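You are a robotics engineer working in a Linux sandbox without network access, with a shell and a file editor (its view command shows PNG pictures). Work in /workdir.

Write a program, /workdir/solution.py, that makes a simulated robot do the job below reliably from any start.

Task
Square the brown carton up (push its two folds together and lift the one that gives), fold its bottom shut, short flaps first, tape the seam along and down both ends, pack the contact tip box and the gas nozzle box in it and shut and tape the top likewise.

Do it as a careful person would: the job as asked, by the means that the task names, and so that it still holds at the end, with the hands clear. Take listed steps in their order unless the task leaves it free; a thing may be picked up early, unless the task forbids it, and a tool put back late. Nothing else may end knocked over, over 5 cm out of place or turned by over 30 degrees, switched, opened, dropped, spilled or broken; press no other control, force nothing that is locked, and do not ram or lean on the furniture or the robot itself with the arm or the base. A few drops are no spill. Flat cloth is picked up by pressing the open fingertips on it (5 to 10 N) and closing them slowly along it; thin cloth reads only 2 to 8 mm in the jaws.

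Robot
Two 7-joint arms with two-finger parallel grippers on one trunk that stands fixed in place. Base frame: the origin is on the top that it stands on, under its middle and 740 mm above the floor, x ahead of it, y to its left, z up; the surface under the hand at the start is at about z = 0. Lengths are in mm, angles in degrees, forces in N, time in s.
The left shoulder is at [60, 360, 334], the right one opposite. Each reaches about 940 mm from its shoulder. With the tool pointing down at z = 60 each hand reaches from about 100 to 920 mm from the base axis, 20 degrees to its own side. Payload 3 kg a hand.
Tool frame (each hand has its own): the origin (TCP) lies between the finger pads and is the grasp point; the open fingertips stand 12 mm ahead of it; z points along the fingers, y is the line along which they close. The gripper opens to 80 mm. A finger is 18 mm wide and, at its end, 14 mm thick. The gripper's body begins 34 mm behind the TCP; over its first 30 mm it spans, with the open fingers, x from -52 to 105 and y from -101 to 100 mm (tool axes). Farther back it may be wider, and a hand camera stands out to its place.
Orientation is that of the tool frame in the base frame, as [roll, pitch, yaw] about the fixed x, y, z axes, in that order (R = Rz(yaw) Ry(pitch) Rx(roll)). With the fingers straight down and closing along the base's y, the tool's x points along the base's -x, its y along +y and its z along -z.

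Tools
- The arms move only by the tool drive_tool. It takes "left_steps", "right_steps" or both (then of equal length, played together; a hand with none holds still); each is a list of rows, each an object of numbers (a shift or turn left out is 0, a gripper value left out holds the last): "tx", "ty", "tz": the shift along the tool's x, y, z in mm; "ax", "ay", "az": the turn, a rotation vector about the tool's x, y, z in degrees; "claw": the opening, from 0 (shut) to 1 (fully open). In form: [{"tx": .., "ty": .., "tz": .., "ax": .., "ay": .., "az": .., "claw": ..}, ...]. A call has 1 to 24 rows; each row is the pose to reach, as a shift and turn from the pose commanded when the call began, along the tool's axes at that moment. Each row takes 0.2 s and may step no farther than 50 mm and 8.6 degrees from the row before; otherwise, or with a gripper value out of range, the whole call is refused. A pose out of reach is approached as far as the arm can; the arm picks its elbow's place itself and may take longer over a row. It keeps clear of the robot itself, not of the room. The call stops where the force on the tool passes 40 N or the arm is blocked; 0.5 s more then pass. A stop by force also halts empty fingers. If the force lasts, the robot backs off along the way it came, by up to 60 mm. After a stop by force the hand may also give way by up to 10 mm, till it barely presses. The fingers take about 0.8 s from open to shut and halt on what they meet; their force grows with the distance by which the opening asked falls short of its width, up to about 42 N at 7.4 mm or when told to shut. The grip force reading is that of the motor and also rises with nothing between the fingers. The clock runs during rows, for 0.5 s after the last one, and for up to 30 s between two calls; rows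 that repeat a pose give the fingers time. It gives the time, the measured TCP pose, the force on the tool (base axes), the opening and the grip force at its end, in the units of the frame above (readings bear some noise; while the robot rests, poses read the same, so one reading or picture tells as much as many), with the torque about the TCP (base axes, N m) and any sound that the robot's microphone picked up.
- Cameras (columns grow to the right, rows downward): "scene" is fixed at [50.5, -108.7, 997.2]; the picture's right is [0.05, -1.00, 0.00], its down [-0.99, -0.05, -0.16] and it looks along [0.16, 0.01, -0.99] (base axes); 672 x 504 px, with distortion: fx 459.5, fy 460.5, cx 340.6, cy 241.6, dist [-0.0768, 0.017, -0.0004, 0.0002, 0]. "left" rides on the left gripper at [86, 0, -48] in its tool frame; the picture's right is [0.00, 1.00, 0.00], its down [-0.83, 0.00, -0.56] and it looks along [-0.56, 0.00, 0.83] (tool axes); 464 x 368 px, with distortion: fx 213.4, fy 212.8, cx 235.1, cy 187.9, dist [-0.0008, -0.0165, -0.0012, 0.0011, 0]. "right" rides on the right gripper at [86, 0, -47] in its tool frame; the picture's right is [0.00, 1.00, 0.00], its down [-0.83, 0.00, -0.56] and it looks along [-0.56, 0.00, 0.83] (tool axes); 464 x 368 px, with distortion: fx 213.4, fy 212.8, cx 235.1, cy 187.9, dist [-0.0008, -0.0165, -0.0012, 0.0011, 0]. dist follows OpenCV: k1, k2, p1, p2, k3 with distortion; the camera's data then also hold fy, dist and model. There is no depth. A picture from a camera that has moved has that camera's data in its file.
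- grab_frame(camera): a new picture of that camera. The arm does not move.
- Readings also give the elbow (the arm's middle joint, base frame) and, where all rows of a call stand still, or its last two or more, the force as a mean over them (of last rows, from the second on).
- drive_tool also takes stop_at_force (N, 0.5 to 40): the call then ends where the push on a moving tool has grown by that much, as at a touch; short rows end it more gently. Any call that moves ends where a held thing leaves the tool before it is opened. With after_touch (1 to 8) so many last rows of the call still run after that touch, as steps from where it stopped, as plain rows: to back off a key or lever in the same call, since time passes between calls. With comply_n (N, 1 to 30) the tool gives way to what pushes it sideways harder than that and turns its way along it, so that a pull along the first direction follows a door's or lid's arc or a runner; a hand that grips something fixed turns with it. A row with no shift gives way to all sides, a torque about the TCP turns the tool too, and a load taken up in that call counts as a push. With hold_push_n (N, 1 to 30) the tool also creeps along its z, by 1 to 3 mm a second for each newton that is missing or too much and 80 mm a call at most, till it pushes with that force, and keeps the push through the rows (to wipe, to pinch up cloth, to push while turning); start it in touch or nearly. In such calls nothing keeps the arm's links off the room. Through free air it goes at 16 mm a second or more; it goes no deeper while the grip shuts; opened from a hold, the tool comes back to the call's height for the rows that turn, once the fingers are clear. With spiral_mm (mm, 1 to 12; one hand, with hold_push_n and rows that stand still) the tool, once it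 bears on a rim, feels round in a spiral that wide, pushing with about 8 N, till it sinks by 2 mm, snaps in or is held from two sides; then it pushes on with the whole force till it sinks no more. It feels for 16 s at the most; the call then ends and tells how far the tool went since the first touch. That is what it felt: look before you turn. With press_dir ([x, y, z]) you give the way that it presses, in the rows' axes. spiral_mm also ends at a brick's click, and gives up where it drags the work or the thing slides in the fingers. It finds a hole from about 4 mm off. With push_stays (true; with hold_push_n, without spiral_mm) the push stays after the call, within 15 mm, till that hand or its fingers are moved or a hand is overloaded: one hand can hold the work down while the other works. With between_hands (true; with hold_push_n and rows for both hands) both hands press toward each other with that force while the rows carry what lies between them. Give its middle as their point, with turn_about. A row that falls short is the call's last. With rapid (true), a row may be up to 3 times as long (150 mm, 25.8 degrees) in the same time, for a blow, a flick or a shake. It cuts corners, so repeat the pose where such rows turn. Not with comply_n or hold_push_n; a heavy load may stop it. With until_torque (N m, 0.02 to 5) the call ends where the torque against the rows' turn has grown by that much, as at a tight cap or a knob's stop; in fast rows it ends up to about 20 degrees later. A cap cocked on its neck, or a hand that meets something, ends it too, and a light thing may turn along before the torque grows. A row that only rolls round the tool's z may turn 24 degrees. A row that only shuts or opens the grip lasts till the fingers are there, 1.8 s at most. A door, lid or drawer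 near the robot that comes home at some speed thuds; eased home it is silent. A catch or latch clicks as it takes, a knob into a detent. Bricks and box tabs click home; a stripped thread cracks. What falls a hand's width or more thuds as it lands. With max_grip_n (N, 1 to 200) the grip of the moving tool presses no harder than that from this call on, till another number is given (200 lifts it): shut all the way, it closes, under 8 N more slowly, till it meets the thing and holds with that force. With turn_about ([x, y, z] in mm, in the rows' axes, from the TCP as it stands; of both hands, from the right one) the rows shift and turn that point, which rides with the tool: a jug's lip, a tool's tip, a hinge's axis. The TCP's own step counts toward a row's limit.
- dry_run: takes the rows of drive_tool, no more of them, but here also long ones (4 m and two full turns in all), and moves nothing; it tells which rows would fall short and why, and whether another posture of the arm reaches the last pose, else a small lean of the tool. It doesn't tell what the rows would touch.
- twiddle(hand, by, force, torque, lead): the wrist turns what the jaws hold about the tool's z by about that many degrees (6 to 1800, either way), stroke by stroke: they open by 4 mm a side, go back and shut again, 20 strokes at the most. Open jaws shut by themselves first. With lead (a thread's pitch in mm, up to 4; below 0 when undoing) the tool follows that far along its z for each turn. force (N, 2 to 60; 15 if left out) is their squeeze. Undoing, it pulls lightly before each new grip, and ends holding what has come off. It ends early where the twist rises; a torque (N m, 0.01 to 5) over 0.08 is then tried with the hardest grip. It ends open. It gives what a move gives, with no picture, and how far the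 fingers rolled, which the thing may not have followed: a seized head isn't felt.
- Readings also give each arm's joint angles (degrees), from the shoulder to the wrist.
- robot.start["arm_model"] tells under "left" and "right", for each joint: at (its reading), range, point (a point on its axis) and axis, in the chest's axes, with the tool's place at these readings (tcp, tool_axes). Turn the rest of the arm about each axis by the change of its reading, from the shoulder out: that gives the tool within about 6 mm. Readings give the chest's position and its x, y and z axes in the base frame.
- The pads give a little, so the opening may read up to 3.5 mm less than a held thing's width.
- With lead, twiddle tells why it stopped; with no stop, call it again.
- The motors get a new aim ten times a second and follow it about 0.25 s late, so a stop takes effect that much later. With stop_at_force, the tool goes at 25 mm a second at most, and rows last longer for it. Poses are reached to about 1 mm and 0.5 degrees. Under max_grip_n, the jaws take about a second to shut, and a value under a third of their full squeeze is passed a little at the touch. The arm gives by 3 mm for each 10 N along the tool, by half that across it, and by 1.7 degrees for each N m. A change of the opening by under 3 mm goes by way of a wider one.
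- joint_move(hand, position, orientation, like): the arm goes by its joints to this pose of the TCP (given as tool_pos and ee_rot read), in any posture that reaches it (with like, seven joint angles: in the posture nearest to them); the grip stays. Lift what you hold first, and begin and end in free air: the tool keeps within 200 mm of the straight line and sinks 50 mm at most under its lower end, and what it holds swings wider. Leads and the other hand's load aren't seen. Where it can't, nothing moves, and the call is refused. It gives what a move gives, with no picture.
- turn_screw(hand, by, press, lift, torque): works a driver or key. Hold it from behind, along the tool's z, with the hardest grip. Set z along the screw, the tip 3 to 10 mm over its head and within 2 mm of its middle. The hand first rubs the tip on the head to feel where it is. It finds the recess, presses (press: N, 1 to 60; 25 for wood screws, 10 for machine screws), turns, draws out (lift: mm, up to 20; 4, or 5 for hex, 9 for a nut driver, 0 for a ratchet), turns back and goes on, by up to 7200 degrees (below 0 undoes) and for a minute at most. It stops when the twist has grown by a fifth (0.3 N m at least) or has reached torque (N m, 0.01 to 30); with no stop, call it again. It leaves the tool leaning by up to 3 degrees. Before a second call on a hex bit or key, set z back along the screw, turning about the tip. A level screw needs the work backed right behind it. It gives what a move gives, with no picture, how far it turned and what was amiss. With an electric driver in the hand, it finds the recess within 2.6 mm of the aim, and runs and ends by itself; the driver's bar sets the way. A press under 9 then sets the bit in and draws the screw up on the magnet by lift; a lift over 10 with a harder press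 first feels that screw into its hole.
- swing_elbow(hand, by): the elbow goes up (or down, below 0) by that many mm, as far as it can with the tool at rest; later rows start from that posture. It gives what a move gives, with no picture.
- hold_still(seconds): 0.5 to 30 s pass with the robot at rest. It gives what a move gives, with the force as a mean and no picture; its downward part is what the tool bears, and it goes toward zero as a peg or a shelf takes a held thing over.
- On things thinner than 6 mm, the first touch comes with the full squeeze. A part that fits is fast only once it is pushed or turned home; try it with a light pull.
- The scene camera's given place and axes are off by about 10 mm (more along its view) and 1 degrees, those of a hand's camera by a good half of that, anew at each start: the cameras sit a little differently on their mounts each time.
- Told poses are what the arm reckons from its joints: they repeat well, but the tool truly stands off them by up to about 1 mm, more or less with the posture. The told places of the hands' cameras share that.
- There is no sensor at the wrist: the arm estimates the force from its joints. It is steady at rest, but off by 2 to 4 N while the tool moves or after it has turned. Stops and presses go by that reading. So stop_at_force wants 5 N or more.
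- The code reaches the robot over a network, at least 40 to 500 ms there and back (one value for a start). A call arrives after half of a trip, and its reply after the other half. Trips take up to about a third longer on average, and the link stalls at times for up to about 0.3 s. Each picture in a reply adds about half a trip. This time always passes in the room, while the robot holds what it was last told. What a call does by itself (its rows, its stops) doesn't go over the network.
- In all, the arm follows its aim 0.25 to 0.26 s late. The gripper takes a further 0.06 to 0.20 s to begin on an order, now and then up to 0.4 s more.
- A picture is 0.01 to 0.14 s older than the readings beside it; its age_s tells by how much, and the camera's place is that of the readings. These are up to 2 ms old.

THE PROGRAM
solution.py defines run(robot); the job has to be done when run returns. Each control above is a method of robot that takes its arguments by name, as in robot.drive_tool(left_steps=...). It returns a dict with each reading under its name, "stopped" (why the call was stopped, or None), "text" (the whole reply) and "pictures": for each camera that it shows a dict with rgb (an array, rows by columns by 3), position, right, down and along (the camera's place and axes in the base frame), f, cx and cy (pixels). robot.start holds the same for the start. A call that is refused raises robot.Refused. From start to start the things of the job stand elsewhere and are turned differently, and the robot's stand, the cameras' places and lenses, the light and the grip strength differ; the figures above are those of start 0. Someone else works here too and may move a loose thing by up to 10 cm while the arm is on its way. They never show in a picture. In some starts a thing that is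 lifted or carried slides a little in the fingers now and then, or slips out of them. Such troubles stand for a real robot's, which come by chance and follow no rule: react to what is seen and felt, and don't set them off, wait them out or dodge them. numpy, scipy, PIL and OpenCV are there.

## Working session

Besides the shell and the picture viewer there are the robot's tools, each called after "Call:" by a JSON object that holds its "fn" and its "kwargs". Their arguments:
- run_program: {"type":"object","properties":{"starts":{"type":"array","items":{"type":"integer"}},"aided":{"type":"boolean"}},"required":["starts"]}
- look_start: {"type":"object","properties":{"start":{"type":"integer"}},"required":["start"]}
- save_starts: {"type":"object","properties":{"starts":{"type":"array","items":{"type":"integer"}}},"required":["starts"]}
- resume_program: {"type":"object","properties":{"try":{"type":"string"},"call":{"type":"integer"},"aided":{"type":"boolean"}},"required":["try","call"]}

Start 0 reads:
time: 0.0
left_tool_pos: [629.5, -36.4, 299.1]
left_ee_rot: [-180.0, 0.0, -179.9]
left_ft_force: [0.0, 0.0, 0.0]
left_ft_torque: [0.0, 0.0, 0.0]
left_grip_width: 79.9
left_grasp_force: 0.1
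left_joint angles: [31.2, 27.7, 4.6, 84.7, -2.3, 67.7, 36.2]
left_elbow: [243.9, 240.9, 576.0]
right_tool_pos: [398.3, -472.0, 249.6]
right_ee_rot: [-180.0, 0.0, 179.8]
right_ft_force: [0.0, 0.0, 0.0]
right_ft_torque: [0.0, 0.0, 0.0]
right_grip_width: 79.9
right_grasp_force: 0.1
right_joint angles: [-20.5, -27.4, 2.3, 159.4, 1.5, 48.0, -19.3]
right_elbow: [-6.2, -332.1, 652.9]
chest position: [0.0, -0.0, 333.9]
chest axes: [[1.0, 0.0004, 0.0], [-0.0004, 1.0, 0.0], [0.0, 0.0, 1.0]]
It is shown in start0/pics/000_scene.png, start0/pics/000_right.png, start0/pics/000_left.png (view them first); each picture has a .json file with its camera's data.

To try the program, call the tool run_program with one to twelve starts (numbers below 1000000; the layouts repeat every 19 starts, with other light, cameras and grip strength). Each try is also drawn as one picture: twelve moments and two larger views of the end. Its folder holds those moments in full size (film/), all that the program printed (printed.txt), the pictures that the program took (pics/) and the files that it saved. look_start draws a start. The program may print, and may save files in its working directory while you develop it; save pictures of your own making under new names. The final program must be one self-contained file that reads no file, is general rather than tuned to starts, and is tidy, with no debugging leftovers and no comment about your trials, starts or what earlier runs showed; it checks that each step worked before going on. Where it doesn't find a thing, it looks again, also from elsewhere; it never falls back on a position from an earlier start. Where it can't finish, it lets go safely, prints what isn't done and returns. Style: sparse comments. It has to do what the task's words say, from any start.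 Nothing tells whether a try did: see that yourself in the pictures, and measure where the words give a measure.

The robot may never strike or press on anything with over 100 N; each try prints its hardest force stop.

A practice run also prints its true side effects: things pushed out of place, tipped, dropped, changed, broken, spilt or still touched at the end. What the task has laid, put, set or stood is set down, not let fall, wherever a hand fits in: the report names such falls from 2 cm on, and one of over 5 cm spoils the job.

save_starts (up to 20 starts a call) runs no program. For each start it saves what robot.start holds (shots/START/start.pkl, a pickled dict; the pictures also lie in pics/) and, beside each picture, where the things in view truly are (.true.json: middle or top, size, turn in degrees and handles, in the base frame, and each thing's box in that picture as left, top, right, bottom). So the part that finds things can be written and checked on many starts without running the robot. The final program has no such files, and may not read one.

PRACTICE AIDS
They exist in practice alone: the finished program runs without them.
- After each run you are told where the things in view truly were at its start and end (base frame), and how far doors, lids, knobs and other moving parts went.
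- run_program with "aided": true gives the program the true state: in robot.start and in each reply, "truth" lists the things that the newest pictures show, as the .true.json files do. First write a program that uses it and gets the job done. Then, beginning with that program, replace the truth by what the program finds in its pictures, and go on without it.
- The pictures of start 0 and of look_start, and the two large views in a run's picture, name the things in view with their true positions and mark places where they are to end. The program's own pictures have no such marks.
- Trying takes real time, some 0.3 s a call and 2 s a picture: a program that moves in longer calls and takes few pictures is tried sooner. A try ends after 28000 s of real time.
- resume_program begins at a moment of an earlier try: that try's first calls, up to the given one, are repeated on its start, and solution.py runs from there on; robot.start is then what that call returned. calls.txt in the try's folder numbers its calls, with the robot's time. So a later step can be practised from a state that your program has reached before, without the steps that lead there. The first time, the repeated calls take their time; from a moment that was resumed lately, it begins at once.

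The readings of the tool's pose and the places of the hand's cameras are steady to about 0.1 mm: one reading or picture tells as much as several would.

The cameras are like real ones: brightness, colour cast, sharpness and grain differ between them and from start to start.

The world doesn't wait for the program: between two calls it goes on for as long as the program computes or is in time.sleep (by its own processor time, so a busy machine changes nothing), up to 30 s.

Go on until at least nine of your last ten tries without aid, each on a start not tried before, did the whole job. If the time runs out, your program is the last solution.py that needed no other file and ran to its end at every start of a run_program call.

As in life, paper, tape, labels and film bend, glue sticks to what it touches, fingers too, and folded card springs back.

```bash
cd /workdir; ls -laR . | head -50; cat start0/pics/*.json; nproc; free -g; python3 -V
```

```text
.:
total 16
drwxr-xr-x  4 agent agent 4096 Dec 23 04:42 .
drwxr-xr-x 22 root  root  4096 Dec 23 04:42 ..
drwxr-xr-x  2 agent agent 4096 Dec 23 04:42 pics
drwxr-xr-x  3 agent agent 4096 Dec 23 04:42 start0

./pics:
total 8
drwxr-xr-x 2 agent agent 4096 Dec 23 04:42 .
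drwxr-xr-x 4 agent agent 4096 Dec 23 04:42 ..

./start0:
total 12
drwxr-xr-x 3 agent agent 4096 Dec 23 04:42 .
drwxr-xr-x 4 agent agent 4096 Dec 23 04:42 ..
drwxr-xr-x 2 agent agent 4096 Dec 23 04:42 pics

./start0/pics:
total 836
drwxr-xr-x 2 agent agent   4096 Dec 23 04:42 .
drwxr-xr-x 3 agent agent   4096 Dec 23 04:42 ..
-rw-r--r-- 1 agent agent    271 Jan  1  1970 000_left.json
-rw-r--r-- 1 agent agent 225592 Jan  1  1970 000_left.png
-rw-r--r-- 1 agent agent    275 Jan  1  1970 000_right.json
-rw-r--r-- 1 agent agent 198398 Jan  1  1970 000_right.png
-rw-r--r-- 1 agent agent    272 Jan  1  1970 000_scene.json
-rw-r--r-- 1 agent agent 404314 Jan  1  1970 000_scene.png
{"position": [544.5, -36.4, 347.4], "right": [-0.0003, 1.0, -0.0009], "down": [0.828, 0.0008, 0.5608], "along": [0.5608, -0.0005, -0.828], "f": 213.4, "cx": 235.1, "cy": 187.9, "fy": 212.8, "dist": [-0.0008, -0.0165, -0.0012, 0.0011, 0], "model": "radial", "age_s": 0.05}{"position": [311.8, -472.4, 297.3], "right": [0.0038, 1.0, -0.0009], "down": [0.8275, -0.0027, 0.5614], "along": [0.5614, -0.0028, -0.8276], "f": 213.4, "cx": 235.1, "cy": 187.9, "fy": 212.8, "dist": [-0.0008, -0.0165, -0.0012, 0.0011, 0], "model": "radial", "age_s": 0.045}{"position": [50.5, -108.7, 997.2], "right": [0.0521, -0.9986, 0.0], "down": [-0.9864, -0.0514, -0.1564], "along": [0.1562, 0.0081, -0.9877], "f": 459.5, "cx": 340.6, "cy": 241.6, "fy": 460.5, "dist": [-0.0768, 0.017, -0.0004, 0.0002, 0], "model": "radial", "age_s": 0.07}2
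               total        used        free      shared  buff/cache   available
Mem:               3           0           3           0           0           3
Swap:              0           0           0
Python 3.13.15
```

View /workdir/start0/pics/000_scene.png

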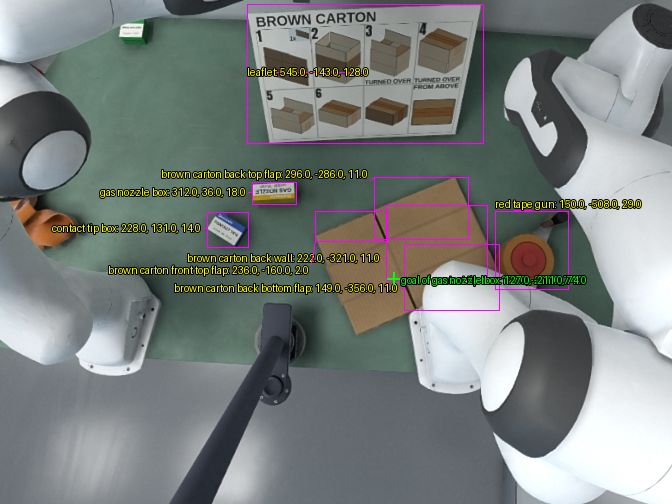

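View /workdir/start0/pics/000_right.png

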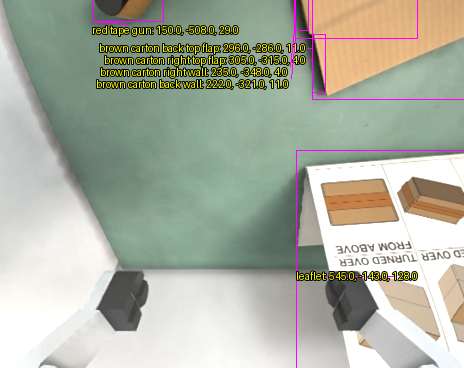

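View /workdir/start0/pics/000_left.png

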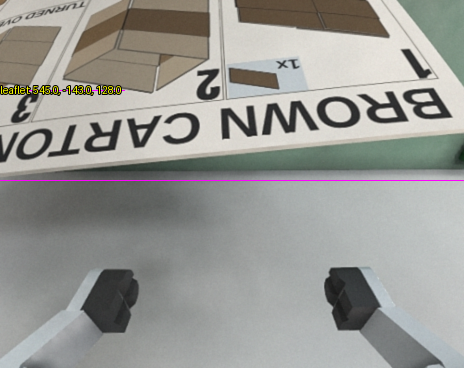

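Call:
{"fn": "save_starts", "kwargs": {"starts": [0,1,2,3,4,5,6,7,8,9,10,11,12,13,14,15,16,17,18]}}

```text
shots/0: start.pkl, pics/000_scene.true.json, pics/000_right.true.json, pics/000_left.true.json
shots/1: start.pkl, pics/000_scene.true.json, pics/000_right.true.json, pics/000_left.true.json
shots/2: start.pkl, pics/000_scene.true.json, pics/000_right.true.json, pics/000_left.true.json
shots/3: start.pkl, pics/000_scene.true.json, pics/000_right.true.json, pics/000_left.true.json
shots/4: start.pkl, pics/000_scene.true.json, pics/000_right.true.json, pics/000_left.true.json
shots/5: start.pkl, pics/000_scene.true.json, pics/000_right.true.json, pics/000_left.true.json
shots/6: start.pkl, pics/000_scene.true.json, pics/000_right.true.json, pics/000_left.true.json
shots/7: start.pkl, pics/000_scene.true.json, pics/000_right.true.json, pics/000_left.true.json
shots/8: start.pkl, pics/000_scene.true.json, pics/000_right.true.json, pics/000_left.true.json
shots/9: start.pkl, pics/000_scene.true.json, pics/000_right.true.json, pics/000_left.true.json
shots/10: start.pkl, pics/000_scene.true.json, pics/000_right.true.json, pics/000_left.true.json
shots/11: start.pkl, pics/000_scene.true.json, pics/000_right.true.json, pics/000_left.true.json
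shots/12: start.pkl, pics/000_scene.true.json, pics/000_right.true.json, pics/000_left.true.json
shots/13: start.pkl, pics/000_scene.true.json, pics/000_right.true.json, pics/000_left.true.json
shots/14: start.pkl, pics/000_scene.true.json, pics/000_right.true.json, pics/000_left.true.json
shots/15: start.pkl, pics/000_scene.true.json, pics/000_right.true.json, pics/000_left.true.json
shots/16: start.pkl, pics/000_scene.true.json, pics/000_right.true.json, pics/000_left.true.json
shots/17: start.pkl, pics/000_scene.true.json, pics/000_right.true.json, pics/000_left.true.json
shots/18: start.pkl, pics/000_scene.true.json, pics/000_right.true.json, pics/000_left.true.json
```

```bash
cd /workdir; ls -R shots/0; cat shots/0/pics/000_scene.true.json; python3 -c "
import pickle
d=pickle.load(open('shots/0/start.pkl','rb'))
for k,v in d.items():
    if k=='pictures':
        for c,p in v.items(): print(c,{a:(b if a!='rgb' else b.shape) for a,b in p.items()})
    else: print(k,v)
"; pip list 2>/dev/null
```

```text
shots/0:
pics
start.pkl

shots/0/pics:
000_left.json
000_left.png
000_left.true.json
000_right.json
000_right.png
000_right.true.json
000_scene.json
000_scene.png
000_scene.true.json
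{"time_s": 0.0, "things": [{"name": "contact tip box", "centre": [228.0, 131.0, 14.0], "size": [70.0, 45.0, 28.0], "yaw": -118.0, "tilt": 0, "foot_top_z": [0.0, 28.0], "box": [207, 212, 248, 247]}, {"name": "brown carton inside", "top": [127.0, -211.0, 74.0], "size": [188.0, 128.0], "yaw": -65.0}, {"name": "gas nozzle box", "centre": [312.0, 36.0, 18.0], "size": [90.0, 35.0, 35.0], "yaw": 96.0, "tilt": 0, "foot_top_z": [0.0, 35.0], "box": [252, 182, 296, 204]}, {"name": "leaflet", "centre": [545.0, -143.0, 128.0], "size": [420.0, 188.0, 257.0], "yaw": -84.0, "tilt": 0, "foot_top_z": [0.0, 257.0], "box": [247, 4, 483, 143]}, {"name": "brown carton right top flap", "centre": [305.0, -315.0, 4.0], "handles": [[330.0, -303.0, 4.0]], "moves": "turns", "axis": [0.43, -0.9, 0.03], "pivot": [273.0, -330.0, 4.0], "now": -0.0, "shut_open": [90.0, 0.0]}, {"name": "red tape gun", "centre": [150.0, -508.0, 29.0], "size": [307.0, 125.0, 58.0], "yaw": -9.0, "tilt": 0, "foot_top_z": [0.0, 58.0], "handles": [[55.0, -511.0, 29.0]], "box": [495, 211, 568, 289]}, {"name": "brown carton back top flap", "centre": [296.0, -286.0, 11.0], "handles": [[321.0, -274.0, 11.0]], "moves": "turns", "axis": [-0.43, 0.9, 0.0], "pivot": [264.0, -301.0, 11.0], "now": 0.0, "shut_open": [90.0, 0.0], "box": [374, 177, 468, 239]}, {"name": "brown carton right wall", "centre": [235.0, -348.0, 4.0], "moves": "turns", "axis": [-0.9, -0.43, 0.0], "pivot": [205.0, -285.0, 4.0], "now": 2.0, "shut_open": [90.0, 0.0]}, {"name": "brown carton back wall", "centre": [222.0, -321.0, 11.0], "moves": "turns", "axis": [-0.9, -0.43, 0.0], "pivot": [265.0, -411.0, 9.0], "now": 178.0, "shut_open": [90.0, 0.0], "box": [386, 205, 487, 280]}, {"name": "brown carton back bottom flap", "centre": [149.0, -356.0, 11.0], "handles": [[138.0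, -396.0, 11.0]], "moves": "turns", "axis": [0.43, -0.9, 0.0], "pivot": [181.0, -340.0, 11.0], "now": 0.0, "shut_open": [90.0, 0.0], "box": [404, 244, 499, 310]}, {"name": "brown carton front top flap", "centre": [236.0, -160.0, 2.0], "handles": [[261.0, -148.0, 2.0]], "moves": "turns", "axis": [0.43, -0.9, 0.0], "pivot": [204.0, -175.0, 2.0], "now": 0.0, "shut_open": [90.0, 0.0], "box": [315, 211, 387, 241]}]}stopped None
text time: 0.0
left_tool_pos: [629.5, -36.4, 299.1]
left_ee_rot: [-180.0, 0.0, -179.9]
left_ft_force: [0.0, 0.0, 0.0]
left_ft_torque: [0.0, 0.0, 0.0]
left_grip_width: 79.9
left_grasp_force: 0.1
left_joint angles: [31.2, 27.7, 4.6, 84.7, -2.3, 67.7, 36.2]
left_elbow: [243.9, 240.9, 576.0]
right_tool_pos: [398.3, -472.0, 249.6]
right_ee_rot: [-180.0, 0.0, 179.8]
right_ft_force: [0.0, 0.0, 0.0]
right_ft_torque: [0.0, 0.0, 0.0]
right_grip_width: 79.9
right_grasp_force: 0.1
right_joint angles: [-20.5, -27.4, 2.3, 159.4, 1.5, 48.0, -19.3]
right_elbow: [-6.2, -332.1, 652.9]
chest position: [0.0, -0.0, 333.9]
chest axes: [[1.0, 0.0004, 0.0], [-0.0004, 1.0, 0.0], [0.0, 0.0, 1.0]]
time 0.0
left_tool_pos [629.5, -36.4, 299.1]
left_ee_rot [-180.0, 0.0, -179.9]
left_ft_force [0.0, 0.0, 0.0]
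left_ft_torque [0.0, 0.0, 0.0]
left_grip_width 79.9
left_grasp_force 0.1
left_joint angles [31.2, 27.7, 4.6, 84.7, -2.3, 67.7, 36.2]
left_elbow [243.9, 240.9, 576.0]
right_tool_pos [398.3, -472.0, 249.6]
right_ee_rot [-180.0, 0.0, 179.8]
right_ft_force [0.0, 0.0, 0.0]
right_ft_torque [0.0, 0.0, 0.0]
right_grip_width 79.9
right_grasp_force 0.1
right_joint angles [-20.5, -27.4, 2.3, 159.4, 1.5, 48.0, -19.3]
right_elbow [-6.2, -332.1, 652.9]
chest position [0.0, -0.0, 333.9]
chest axes [[1.0, 0.0004, 0.0], [-0.0004, 1.0, 0.0], [0.0, 0.0, 1.0]]
scene {'position': array([  50.5, -108.7,  997.2]), 'right': array([ 0.0521, -0.9986,  0.    ]), 'down': array([-0.9864, -0.0514, -0.1564]), 'along': array([ 0.1562,  0.0081, -0.9877]), 'f': 459.5, 'cx': 340.6, 'cy': 241.6, 'fy': 460.5, 'dist': array([-0.0768,  0.017 , -0.0004,  0.0002,  0.    ]), 'model': 'radial', 'age_s': 0.07, 'rgb': (504, 672, 3)}
right {'position': array([ 311.8, -472.4,  297.3]), 'right': array([ 3.8e-03,  1.0e+00, -9.0e-04]), 'down': array([ 0.8275, -0.0027,  0.5614]), 'along': array([ 0.5614, -0.0028, -0.8276]), 'f': 213.4, 'cx': 235.1, 'cy': 187.9, 'fy': 212.8, 'dist': array([-0.0008, -0.0165, -0.0012,  0.0011,  0.    ]), 'model': 'radial', 'age_s': 0.045, 'rgb': (368, 464, 3)}
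left {'position': array([544.5, -36.4, 347.4]), 'right': array([-3.e-04,  1.e+00, -9.e-04]), 'down': array([8.280e-01, 8.000e-04, 5.608e-01]), 'along': array([ 5.608e-01, -5.000e-04, -8.280e-01]), 'f': 213.4, 'cx': 235.1, 'cy': 187.9, 'fy': 212.8, 'dist': array([-0.0008, -0.0165, -0.0012,  0.0011,  0.    ]), 'model': 'radial', 'age_s': 0.05, 'rgb': (368, 464, 3)}
arm_model {'left': {'at': [31.2, 27.69, 4.6, 84.7, -2.3, 67.74, 36.2], 'range': [[-164.0, 164.0], [-99.0, 99.0], [-164.0, 164.0], [6.0, 174.0], [-164.0, 164.0], [-33.0, 179.0], [-209.0, 119.0]], 'point': [[60.0, 360.0, 0.0], [60.0, 360.0, 0.0], [185.6, 283.9, 279.9], [244.4, 240.5, 241.6], [558.5, 15.2, 172.2], [558.5, 15.2, 172.2], [629.5, -36.7, 65.2]], 'axis': [[0.0, 0.0, -1.0], [0.5181, 0.8553, 0.0], [-0.3974, 0.2407, -0.8855], [0.5771, 0.8158, -0.0372], [-0.7471, 0.5458, 0.3794], [0.5899, 0.8075, -0.0001], [0.0005, -0.0003, 1.0]], 'slides': [False, False, False, False, False, False, False], 'tcp': [629.5, -36.7, -34.8], 'tool_axes': [[-1.0, -0.0009, 0.0005], [-0.0009, 1.0, 0.0003], [-0.0005, 0.0003, -1.0]]}, 'right': {'at': [-20.52, -27.41, 2.3, 159.43, 1.46, 47.99, -19.26], 'range': [[-164.0, 164.0], [-99.0, 99.0], [-164.0, 164.0], [6.0, 174.0], [-164.0, 164.0], [-33.0, 179.0], [-209.0, 119.0]], 'point': [[60.0, -360.0, 0.0], [60.0, -360.0, 0.0], [-76.2, -309.0, 280.6], [-6.5, -331.5, 318.5], [315.2, -442.9, 122.7], [315.2, -442.9, 122.7], [398.2, -472.2, 15.7]], 'axis': [[0.0, 0.0, 1.0], [0.3506, 0.9365, 0.0], [-0.4311, 0.1614, 0.8877], [0.3169, 0.9483, -0.0185], [0.7005, -0.2472, -0.6695], [0.3331, 0.9429, 0.0004], [0.0, 0.0004, -1.0]], 'slides': [False, False, False, False, False, False, False], 'tcp': [398.2, -472.1, -84.3], 'tool_axes': [[-1.0, 0.0034, 0.0], [0.0034, 1.0, 0.0004], [0.0, 0.0004, -1.0]]}}
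```

```bash
cd /workdir; mkdir -p v tools; cat > tools/mont.py <<'E'
import sys
from PIL import Image, ImageDraw
def mont(files,out,cols=3,scale=1.0,crop=None,labels=None):
    ims=[Image.open(f).convert('RGB') if isinstance(f,str) else Image.fromarray(f) for f in files]
    if crop: ims=[i.crop(crop) for i in ims]
    ims=[i.resize((int(i.width*scale),int(i.height*scale)),Image.LANCZOS) for i in ims]
    w=max(i.width for i in ims);h=max(i.height for i in ims)
    rows=(len(ims)+cols-1)//cols
    M=Image.new('RGB',(w*cols,h*rows))
    for k,i in enumerate(ims):
        d=ImageDraw.Draw(i); t=labels[k] if labels else (files[k][-40:] if isinstance(files[k],str) else str(k))
        d.rectangle((0,0,6*len(t)+4,12),fill='black'); d.text((2,0),t,fill='yellow')
        M.paste(i,((k%cols)*w,(k//cols)*h))
    M.save(out)
if __name__=='__main__':
    mont(sys.argv[4:],sys.argv[1],int(sys.argv[2]),float(sys.argv[3]))
E
python3 tools/mont.py v/a.png 3 1 shots/{0,1,2,3,4,5,6,7,8}/pics/000_scene.png
python3 tools/mont.py v/b.png 3 1 shots/{9,10,11,12,13,14,15,16,17,18}/pics/000_scene.png
python3 - <<'E'
import json,pickle
for s in range(19):
    d=pickle.load(open(f'shots/{s}/start.pkl','rb'))
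    print('==',s,d['left_tool_pos'],d['left_ee_rot'],d['right_tool_pos'],d['right_ee_rot'],d['chest position'],d['pictures']['scene']['position'], d['arm_model']['left']['point'][0],d['arm_model']['right']['point'][0])
    seen={}
    for c in('scene','left','right'):
        for t in json.load(open(f'shots/{s}/pics/000_{c}.true.json'))['things']:
            seen[t['name']]=t
    for n,t in sorted(seen.items()):
        if 'moves' in t: continue
        print('   ',n,{k:v for k,v in t.items() if k not in('name','box','foot_top_z')})
E
```

```text
== 0 [629.5, -36.4, 299.1] [-180.0, 0.0, -179.9] [398.3, -472.0, 249.6] [-180.0, 0.0, 179.8] [0.0, -0.0, 333.9] [  50.5 -108.7  997.2] [60.0, 360.0, 0.0] [60.0, -360.0, 0.0]
    brown carton inside {'top': [127.0, -211.0, 74.0], 'size': [188.0, 128.0], 'yaw': -65.0}
    contact tip box {'centre': [228.0, 131.0, 14.0], 'size': [70.0, 45.0, 28.0], 'yaw': -118.0, 'tilt': 0}
    gas nozzle box {'centre': [312.0, 36.0, 18.0], 'size': [90.0, 35.0, 35.0], 'yaw': 96.0, 'tilt': 0}
    leaflet {'centre': [545.0, -143.0, 128.0], 'size': [420.0, 188.0, 257.0], 'yaw': -84.0, 'tilt': 0}
    red tape gun {'centre': [150.0, -508.0, 29.0], 'size': [307.0, 125.0, 58.0], 'yaw': -9.0, 'tilt': 0, 'handles': [[55.0, -511.0, 29.0]]}
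== 1 [504.3, 314.4, 251.1] [180.0, 0.0, 180.0] [544.4, -130.3, 289.8] [180.0, 0.0, 180.0] [-0.0, -0.1, 334.1] [ 626.8 -612.   490.1] [60.0, 360.0, 0.0] [60.0, -360.0, 0.0]
    brown carton {'centre': [248.0, 112.0, 2.0], 'size': [200.0, 91.0, 4.0], 'yaw': 87.0, 'tilt': 0}
    brown carton inside {'top': [287.0, 109.0, 74.0], 'size': [188.0, 128.0], 'yaw': 87.0}
    contact tip box {'centre': [249.0, -139.0, 14.0], 'size': [70.0, 45.0, 28.0], 'yaw': 136.0, 'tilt': 0}
    gas nozzle box {'centre': [96.0, -111.0, 18.0], 'size': [90.0, 35.0, 35.0], 'yaw': 31.0, 'tilt': 0}
== 2 [661.9, 41.9, 319.1] [-180.0, 0.0, -179.9] [452.2, -497.0, 302.4] [180.0, 0.0, 179.9] [-0.0, -0.1, 333.9] [  74.5   94.  1022.1] [60.0, 360.0, 0.0] [60.0, -360.0, 0.0]
    brown carton inside {'top': [130.0, -124.0, 74.0], 'size': [188.0, 128.0], 'yaw': -92.0}
    contact tip box {'centre': [312.0, 47.0, 14.0], 'size': [70.0, 45.0, 28.0], 'yaw': 60.0, 'tilt': 0}
    drive roller box {'centre': [695.0, 300.0, 16.0], 'size': [55.0, 50.0, 32.0], 'yaw': -90.0, 'tilt': 0}
    gas nozzle box {'centre': [349.0, -90.0, 18.0], 'size': [90.0, 35.0, 35.0], 'yaw': -96.0, 'tilt': 0}
    leaflet {'centre': [572.0, -322.0, 128.0], 'size': [420.0, 188.0, 257.0], 'yaw': -98.0, 'tilt': 0}
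    red tape gun {'centre': [134.0, -580.0, 29.0], 'size': [307.0, 125.0, 58.0], 'yaw': -11.0, 'tilt': 0, 'handles': [[39.0, -579.0, 29.0]]}
== 3 [487.2, 275.6, 295.2] [180.0, 0.0, 180.0] [515.6, -97.1, 234.3] [180.0, 0.0, -180.0] [-0.1, -0.0, 334.0] [ 716.7 -609.9  430.1] [60.0, 360.0, 0.0] [60.0, -360.0, 0.0]
    brown carton {'centre': [200.0, 170.0, 2.0], 'size': [200.0, 91.0, 4.0], 'yaw': 64.0, 'tilt': 0}
    brown carton inside {'top': [236.0, 153.0, 74.0], 'size': [188.0, 128.0], 'yaw': 64.0}
    contact tip box {'centre': [307.0, -217.0, 14.0], 'size': [70.0, 45.0, 28.0], 'yaw': 133.0, 'tilt': 0}
    gas nozzle box {'centre': [134.0, -209.0, 18.0], 'size': [90.0, 35.0, 35.0], 'yaw': -84.0, 'tilt': 0}
    red tape gun {'centre': [245.0, 492.0, 29.0], 'size': [307.0, 125.0, 58.0], 'yaw': 174.0, 'tilt': 0, 'handles': [[340.0, 499.0, 29.0]]}
== 4 [375.9, 555.2, 267.6] [-180.0, 0.0, 180.0] [481.2, 63.2, 270.6] [180.0, 0.0, 180.0] [-0.2, -0.2, 333.9] [ 535.2 -593.8  459.4] [60.0, 360.0, 0.0] [60.0, -360.0, 0.0]
    brown carton {'centre': [121.0, 173.0, 2.0], 'size': [200.0, 91.0, 4.0], 'yaw': 62.0, 'tilt': 0}
    brown carton inside {'top': [156.0, 154.0, 74.0], 'size': [188.0, 128.0], 'yaw': 62.0}
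    contact tip box {'centre': [37.0, -188.0, 14.0], 'size': [70.0, 45.0, 28.0], 'yaw': -147.0, 'tilt': 0}
    gas nozzle box {'centre': [270.0, -17.0, 18.0], 'size': [90.0, 35.0, 35.0], 'yaw': -16.0, 'tilt': 0}
    red tape gun {'centre': [110.0, 537.0, 29.0], 'size': [307.0, 125.0, 58.0], 'yaw': 165.0, 'tilt': 0, 'handles': [[204.0, 529.0, 29.0]]}
== 5 [516.5, 429.3, 268.8] [180.0, 0.0, 179.9] [576.7, 0.7, 272.8] [180.0, 0.0, -180.0] [0.2, 0.1, 334.0] [ 695.1 -705.7  413.1] [60.0, 360.0, 0.0] [60.0, -360.0, 0.0]
    brown carton {'centre': [318.0, 220.0, 2.0], 'size': [200.0, 91.0, 4.0], 'yaw': 111.0, 'tilt': 0}
    brown carton inside {'top': [355.0, 235.0, 74.0], 'size': [188.0, 128.0], 'yaw': 111.0}
    contact tip box {'centre': [371.0, -207.0, 14.0], 'size': [70.0, 45.0, 28.0], 'yaw': 156.0, 'tilt': 0}
    gas nozzle box {'centre': [309.0, 28.0, 18.0], 'size': [90.0, 35.0, 35.0], 'yaw': -4.0, 'tilt': 0}
    red tape gun {'centre': [285.0, 554.0, 29.0], 'size': [307.0, 125.0, 58.0], 'yaw': 176.0, 'tilt': 0, 'handles': [[379.0, 564.0, 29.0]]}
== 6 [598.0, -61.6, 313.3] [180.0, 0.0, -179.9] [468.5, -504.4, 332.5] [180.0, 0.1, 180.0] [-0.0, 0.1, 334.0] [  10.1 -151.3 1011.7] [60.0, 360.0, 0.0] [60.0, -360.0, 0.0]
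    brown carton inside {'top': [172.0, -194.0, 74.0], 'size': [188.0, 128.0], 'yaw': -116.0}
    contact tip box {'centre': [120.0, 59.0, 14.0], 'size': [70.0, 45.0, 28.0], 'yaw': 112.0, 'tilt': 0}
    gas nozzle box {'centre': [283.0, -13.0, 18.0], 'size': [90.0, 35.0, 35.0], 'yaw': -110.0, 'tilt': 0}
    leaflet {'centre': [556.0, -264.0, 128.0], 'size': [420.0, 188.0, 257.0], 'yaw': -79.0, 'tilt': 0}
    red tape gun {'centre': [144.0, -545.0, 29.0], 'size': [307.0, 125.0, 58.0], 'yaw': 13.0, 'tilt': 0, 'handles': [[57.0, -582.0, 29.0]]}
== 7 [310.3, 430.0, 334.9] [180.0, 0.0, -180.0] [626.2, -13.0, 239.3] [180.0, 0.1, -180.0] [0.0, -0.1, 334.1] [  690.8 -1017.7   504.6] [60.0, 360.0, 0.0] [60.0, -360.0, 0.0]
    brown carton inside {'top': [196.0, 168.0, 74.0], 'size': [188.0, 128.0], 'yaw': 21.0}
    contact tip box {'centre': [154.0, -220.0, 14.0], 'size': [70.0, 45.0, 28.0], 'yaw': 167.0, 'tilt': 0}
    gas nozzle box {'centre': [101.0, -29.0, 18.0], 'size': [90.0, 35.0, 35.0], 'yaw': -88.0, 'tilt': 0}
    red tape gun {'centre': [246.0, 475.0, 29.0], 'size': [307.0, 125.0, 58.0], 'yaw': 180.0, 'tilt': 0, 'handles': [[339.0, 492.0, 29.0]]}
== 8 [638.1, -7.8, 334.8] [179.8, -0.1, -180.0] [370.6, -543.8, 316.9] [-180.0, 0.0, 180.0] [0.3, -0.0, 334.0] [-88.8 -12.8 881.7] [60.0, 360.0, 0.0] [60.0, -360.0, 0.0]
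    brown carton inside {'top': [59.0, -186.0, 74.0], 'size': [188.0, 128.0], 'yaw': -84.0}
    contact tip box {'centre': [357.0, 13.0, 14.0], 'size': [70.0, 45.0, 28.0], 'yaw': 70.0, 'tilt': 0}
    gas nozzle box {'centre': [130.0, 36.0, 18.0], 'size': [90.0, 35.0, 35.0], 'yaw': 38.0, 'tilt': 0}
    leaflet {'centre': [555.0, -158.0, 128.0], 'size': [420.0, 188.0, 257.0], 'yaw': -104.0, 'tilt': 0}
    red tape gun {'centre': [139.0, -520.0, 29.0], 'size': [307.0, 125.0, 58.0], 'yaw': 3.0, 'tilt': 0, 'handles': [[46.0, -542.0, 29.0]]}
== 9 [565.4, 301.8, 338.7] [-180.0, 0.0, 180.0] [592.4, -175.0, 240.0] [-180.0, 0.0, -180.0] [-0.2, -0.0, 333.9] [ 801.5 -573.   375.5] [60.0, 360.0, 0.0] [60.0, -360.0, 0.0]
    brown carton {'centre': [265.0, 150.0, 2.0], 'size': [200.0, 91.0, 4.0], 'yaw': 90.0, 'tilt': 0}
    brown carton inside {'top': [305.0, 150.0, 74.0], 'size': [188.0, 128.0], 'yaw': 90.0}
    contact tip box {'centre': [382.0, -134.0, 14.0], 'size': [70.0, 45.0, 28.0], 'yaw': -35.0, 'tilt': 0}
    gas nozzle box {'centre': [102.0, -154.0, 18.0], 'size': [90.0, 35.0, 35.0], 'yaw': -19.0, 'tilt': 0}
== 10 [524.3, 323.8, 342.6] [180.0, 0.0, -180.0] [654.8, -115.4, 294.1] [180.0, 0.0, 180.0] [0.1, 0.1, 334.0] [ 848.6 -609.2  323.1] [60.0, 360.0, 0.0] [60.0, -360.0, 0.0]
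    brown carton {'centre': [265.0, 150.0, 2.0], 'size': [200.0, 91.0, 4.0], 'yaw': 90.0, 'tilt': 0}
    brown carton inside {'top': [305.0, 150.0, 74.0], 'size': [188.0, 128.0], 'yaw': 90.0}
    contact tip box {'centre': [321.0, -71.0, 14.0], 'size': [70.0, 45.0, 28.0], 'yaw': 16.0, 'tilt': 0}
    gas nozzle box {'centre': [297.0, -202.0, 18.0], 'size': [90.0, 35.0, 35.0], 'yaw': -71.0, 'tilt': 0}
== 11 [477.2, 412.7, 290.4] [-180.0, 0.0, 180.0] [694.2, -359.5, 240.2] [180.0, 0.0, -179.9] [-0.1, -0.1, 334.1] [-90.6   8.9 879.7] [60.0, 360.0, 0.0] [60.0, -360.0, 0.0]
    brown carton inside {'top': [351.0, 164.0, 74.0], 'size': [188.0, 128.0], 'yaw': 74.0}
    contact tip box {'centre': [373.0, -3.0, 14.0], 'size': [70.0, 45.0, 28.0], 'yaw': 147.0, 'tilt': 0}
    gas nozzle box {'centre': [274.0, -155.0, 18.0], 'size': [90.0, 35.0, 35.0], 'yaw': -123.0, 'tilt': 0}
    red tape gun {'centre': [258.0, 488.0, 29.0], 'size': [307.0, 125.0, 58.0], 'yaw': -178.0, 'tilt': 0, 'handles': [[351.0, 508.0, 29.0]]}
== 12 [501.1, 447.4, 287.1] [-180.0, 0.0, 179.9] [662.5, 28.1, 250.0] [-179.9, 0.2, 179.9] [0.0, -0.1, 333.9] [ 645.6 -656.6  417.2] [60.0, 360.0, 0.0] [60.0, -360.0, 0.0]
    brown carton inside {'top': [194.0, 160.0, 74.0], 'size': [188.0, 128.0], 'yaw': 10.0}
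    contact tip box {'centre': [378.0, -155.0, 14.0], 'size': [70.0, 45.0, 28.0], 'yaw': 23.0, 'tilt': 0}
    gas nozzle box {'centre': [146.0, -80.0, 18.0], 'size': [90.0, 35.0, 35.0], 'yaw': -98.0, 'tilt': 0}
    red tape gun {'centre': [246.0, 475.0, 29.0], 'size': [307.0, 125.0, 58.0], 'yaw': 180.0, 'tilt': 0, 'handles': [[339.0, 492.0, 29.0]]}
== 13 [391.0, 534.1, 328.8] [180.0, -0.1, 180.0] [485.2, -0.3, 311.2] [179.9, 0.0, -179.9] [-0.1, 0.1, 334.1] [ 829.6 -858.9  614.3] [60.0, 360.0, 0.0] [60.0, -360.0, 0.0]
    brown carton {'centre': [291.0, 247.0, 2.0], 'size': [200.0, 91.0, 4.0], 'yaw': 155.0, 'tilt': 0}
    brown carton inside {'top': [308.0, 282.0, 74.0], 'size': [188.0, 128.0], 'yaw': 155.0}
    contact tip box {'centre': [359.0, -116.0, 14.0], 'size': [70.0, 45.0, 28.0], 'yaw': -52.0, 'tilt': 0}
    gas nozzle box {'centre': [276.0, 11.0, 18.0], 'size': [90.0, 35.0, 35.0], 'yaw': 128.0, 'tilt': 0}
    red tape gun {'centre': [322.0, 507.0, 29.0], 'size': [307.0, 125.0, 58.0], 'yaw': 170.0, 'tilt': 0, 'handles': [[417.0, 508.0, 29.0]]}
== 14 [584.9, 343.2, 280.5] [180.0, 0.0, -179.9] [640.1, -89.8, 297.4] [-180.0, 0.0, 180.0] [0.1, 0.1, 333.9] [ 805.4 -984.   468.6] [60.0, 360.0, 0.0] [60.0, -360.0, 0.0]
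    brown carton {'centre': [265.0, 150.0, 2.0], 'size': [200.0, 91.0, 4.0], 'yaw': 90.0, 'tilt': 0}
    brown carton inside {'top': [305.0, 150.0, 74.0], 'size': [188.0, 128.0], 'yaw': 90.0}
    contact tip box {'centre': [320.0, -85.0, 14.0], 'size': [70.0, 45.0, 28.0], 'yaw': -31.0, 'tilt': 0}
    gas nozzle box {'centre': [245.0, -174.0, 18.0], 'size': [90.0, 35.0, 35.0], 'yaw': 23.0, 'tilt': 0}
== 15 [375.7, 468.7, 340.9] [-180.0, 0.0, 180.0] [539.5, 50.0, 260.8] [180.0, 0.0, 180.0] [0.1, -0.0, 333.9] [ 335.6 -605.2  498.4] [60.0, 360.0, 0.0] [60.0, -360.0, 0.0]
    brown carton {'centre': [238.0, 172.0, 2.0], 'size': [200.0, 91.0, 4.0], 'yaw': 117.0, 'tilt': 0}
    brown carton inside {'top': [274.0, 190.0, 74.0], 'size': [188.0, 128.0], 'yaw': 117.0}
    contact tip box {'centre': [378.0, -6.0, 14.0], 'size': [70.0, 45.0, 28.0], 'yaw': -32.0, 'tilt': 0}
    gas nozzle box {'centre': [153.0, -47.0, 18.0], 'size': [90.0, 35.0, 35.0], 'yaw': 148.0, 'tilt': 0}
    red tape gun {'centre': [235.0, 488.0, 29.0], 'size': [307.0, 125.0, 58.0], 'yaw': 178.0, 'tilt': 0, 'handles': [[329.0, 503.0, 29.0]]}
== 16 [562.5, -58.2, 339.5] [-180.0, 0.0, -180.0] [398.0, -540.9, 304.4] [180.0, 0.0, -180.0] [0.2, 0.0, 333.9] [-621.2  573.4  544.9] [60.0, 360.0, 0.0] [60.0, -360.0, 0.0]
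    brown carton {'centre': [163.0, -166.0, 2.0], 'size': [200.0, 91.0, 4.0], 'yaw': -85.0, 'tilt': 0}
    brown carton inside {'top': [124.0, -170.0, 74.0], 'size': [188.0, 128.0], 'yaw': -85.0}
    contact tip box {'centre': [147.0, 63.0, 14.0], 'size': [70.0, 45.0, 28.0], 'yaw': -116.0, 'tilt': 0}
    gas nozzle box {'centre': [271.0, 117.0, 18.0], 'size': [90.0, 35.0, 35.0], 'yaw': -178.0, 'tilt': 0}
    leaflet {'centre': [555.0, -249.0, 128.0], 'size': [420.0, 188.0, 257.0], 'yaw': -86.0, 'tilt': 0}
    red tape gun {'centre': [125.0, -587.0, 29.0], 'size': [307.0, 125.0, 58.0], 'yaw': -10.0, 'tilt': 0, 'handles': [[30.0, -588.0, 29.0]]}
== 17 [561.3, 214.6, 270.1] [180.0, 0.0, -180.0] [656.7, -236.8, 288.2] [180.0, 0.0, -179.9] [-0.0, 0.0, 333.8] [ 811.2 -699.4  337.6] [60.0, 360.0, 0.0] [60.0, -360.0, 0.0]
    brown carton {'centre': [353.0, 46.0, 2.0], 'size': [200.0, 91.0, 4.0], 'yaw': 163.0, 'tilt': 0}
    brown carton inside {'top': [365.0, 84.0, 74.0], 'size': [188.0, 128.0], 'yaw': 163.0}
    contact tip box {'centre': [297.0, -134.0, 14.0], 'size': [70.0, 45.0, 28.0], 'yaw': -72.0, 'tilt': 0}
    gas nozzle box {'centre': [420.0, -169.0, 18.0], 'size': [90.0, 35.0, 35.0], 'yaw': 137.0, 'tilt': 0}
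    red tape gun {'centre': [308.0, 404.0, 29.0], 'size': [307.0, 125.0, 58.0], 'yaw': 161.0, 'tilt': 0, 'handles': [[402.0, 391.0, 29.0]]}
== 18 [458.7, 321.0, 296.5] [180.0, 0.0, 180.0] [528.7, -116.7, 317.7] [180.0, 0.0, -180.0] [0.0, -0.0, 334.1] [  896.  -1201.8   769.5] [60.0, 360.0, 0.0] [60.0, -360.0, 0.0]
    brown carton {'centre': [242.0, 131.0, 2.0], 'size': [200.0, 91.0, 4.0], 'yaw': 94.0, 'tilt': 0}
    brown carton inside {'top': [282.0, 134.0, 74.0], 'size': [188.0, 128.0], 'yaw': 94.0}
    contact tip box {'centre': [171.0, -107.0, 14.0], 'size': [70.0, 45.0, 28.0], 'yaw': 162.0, 'tilt': 0}
    gas nozzle box {'centre': [314.0, -93.0, 18.0], 'size': [90.0, 35.0, 35.0], 'yaw': 44.0, 'tilt': 0}
    red tape gun {'centre': [317.0, 462.0, 29.0], 'size': [307.0, 125.0, 58.0], 'yaw': 166.0, 'tilt': 0, 'handles': [[412.0, 457.0, 29.0]]}
```

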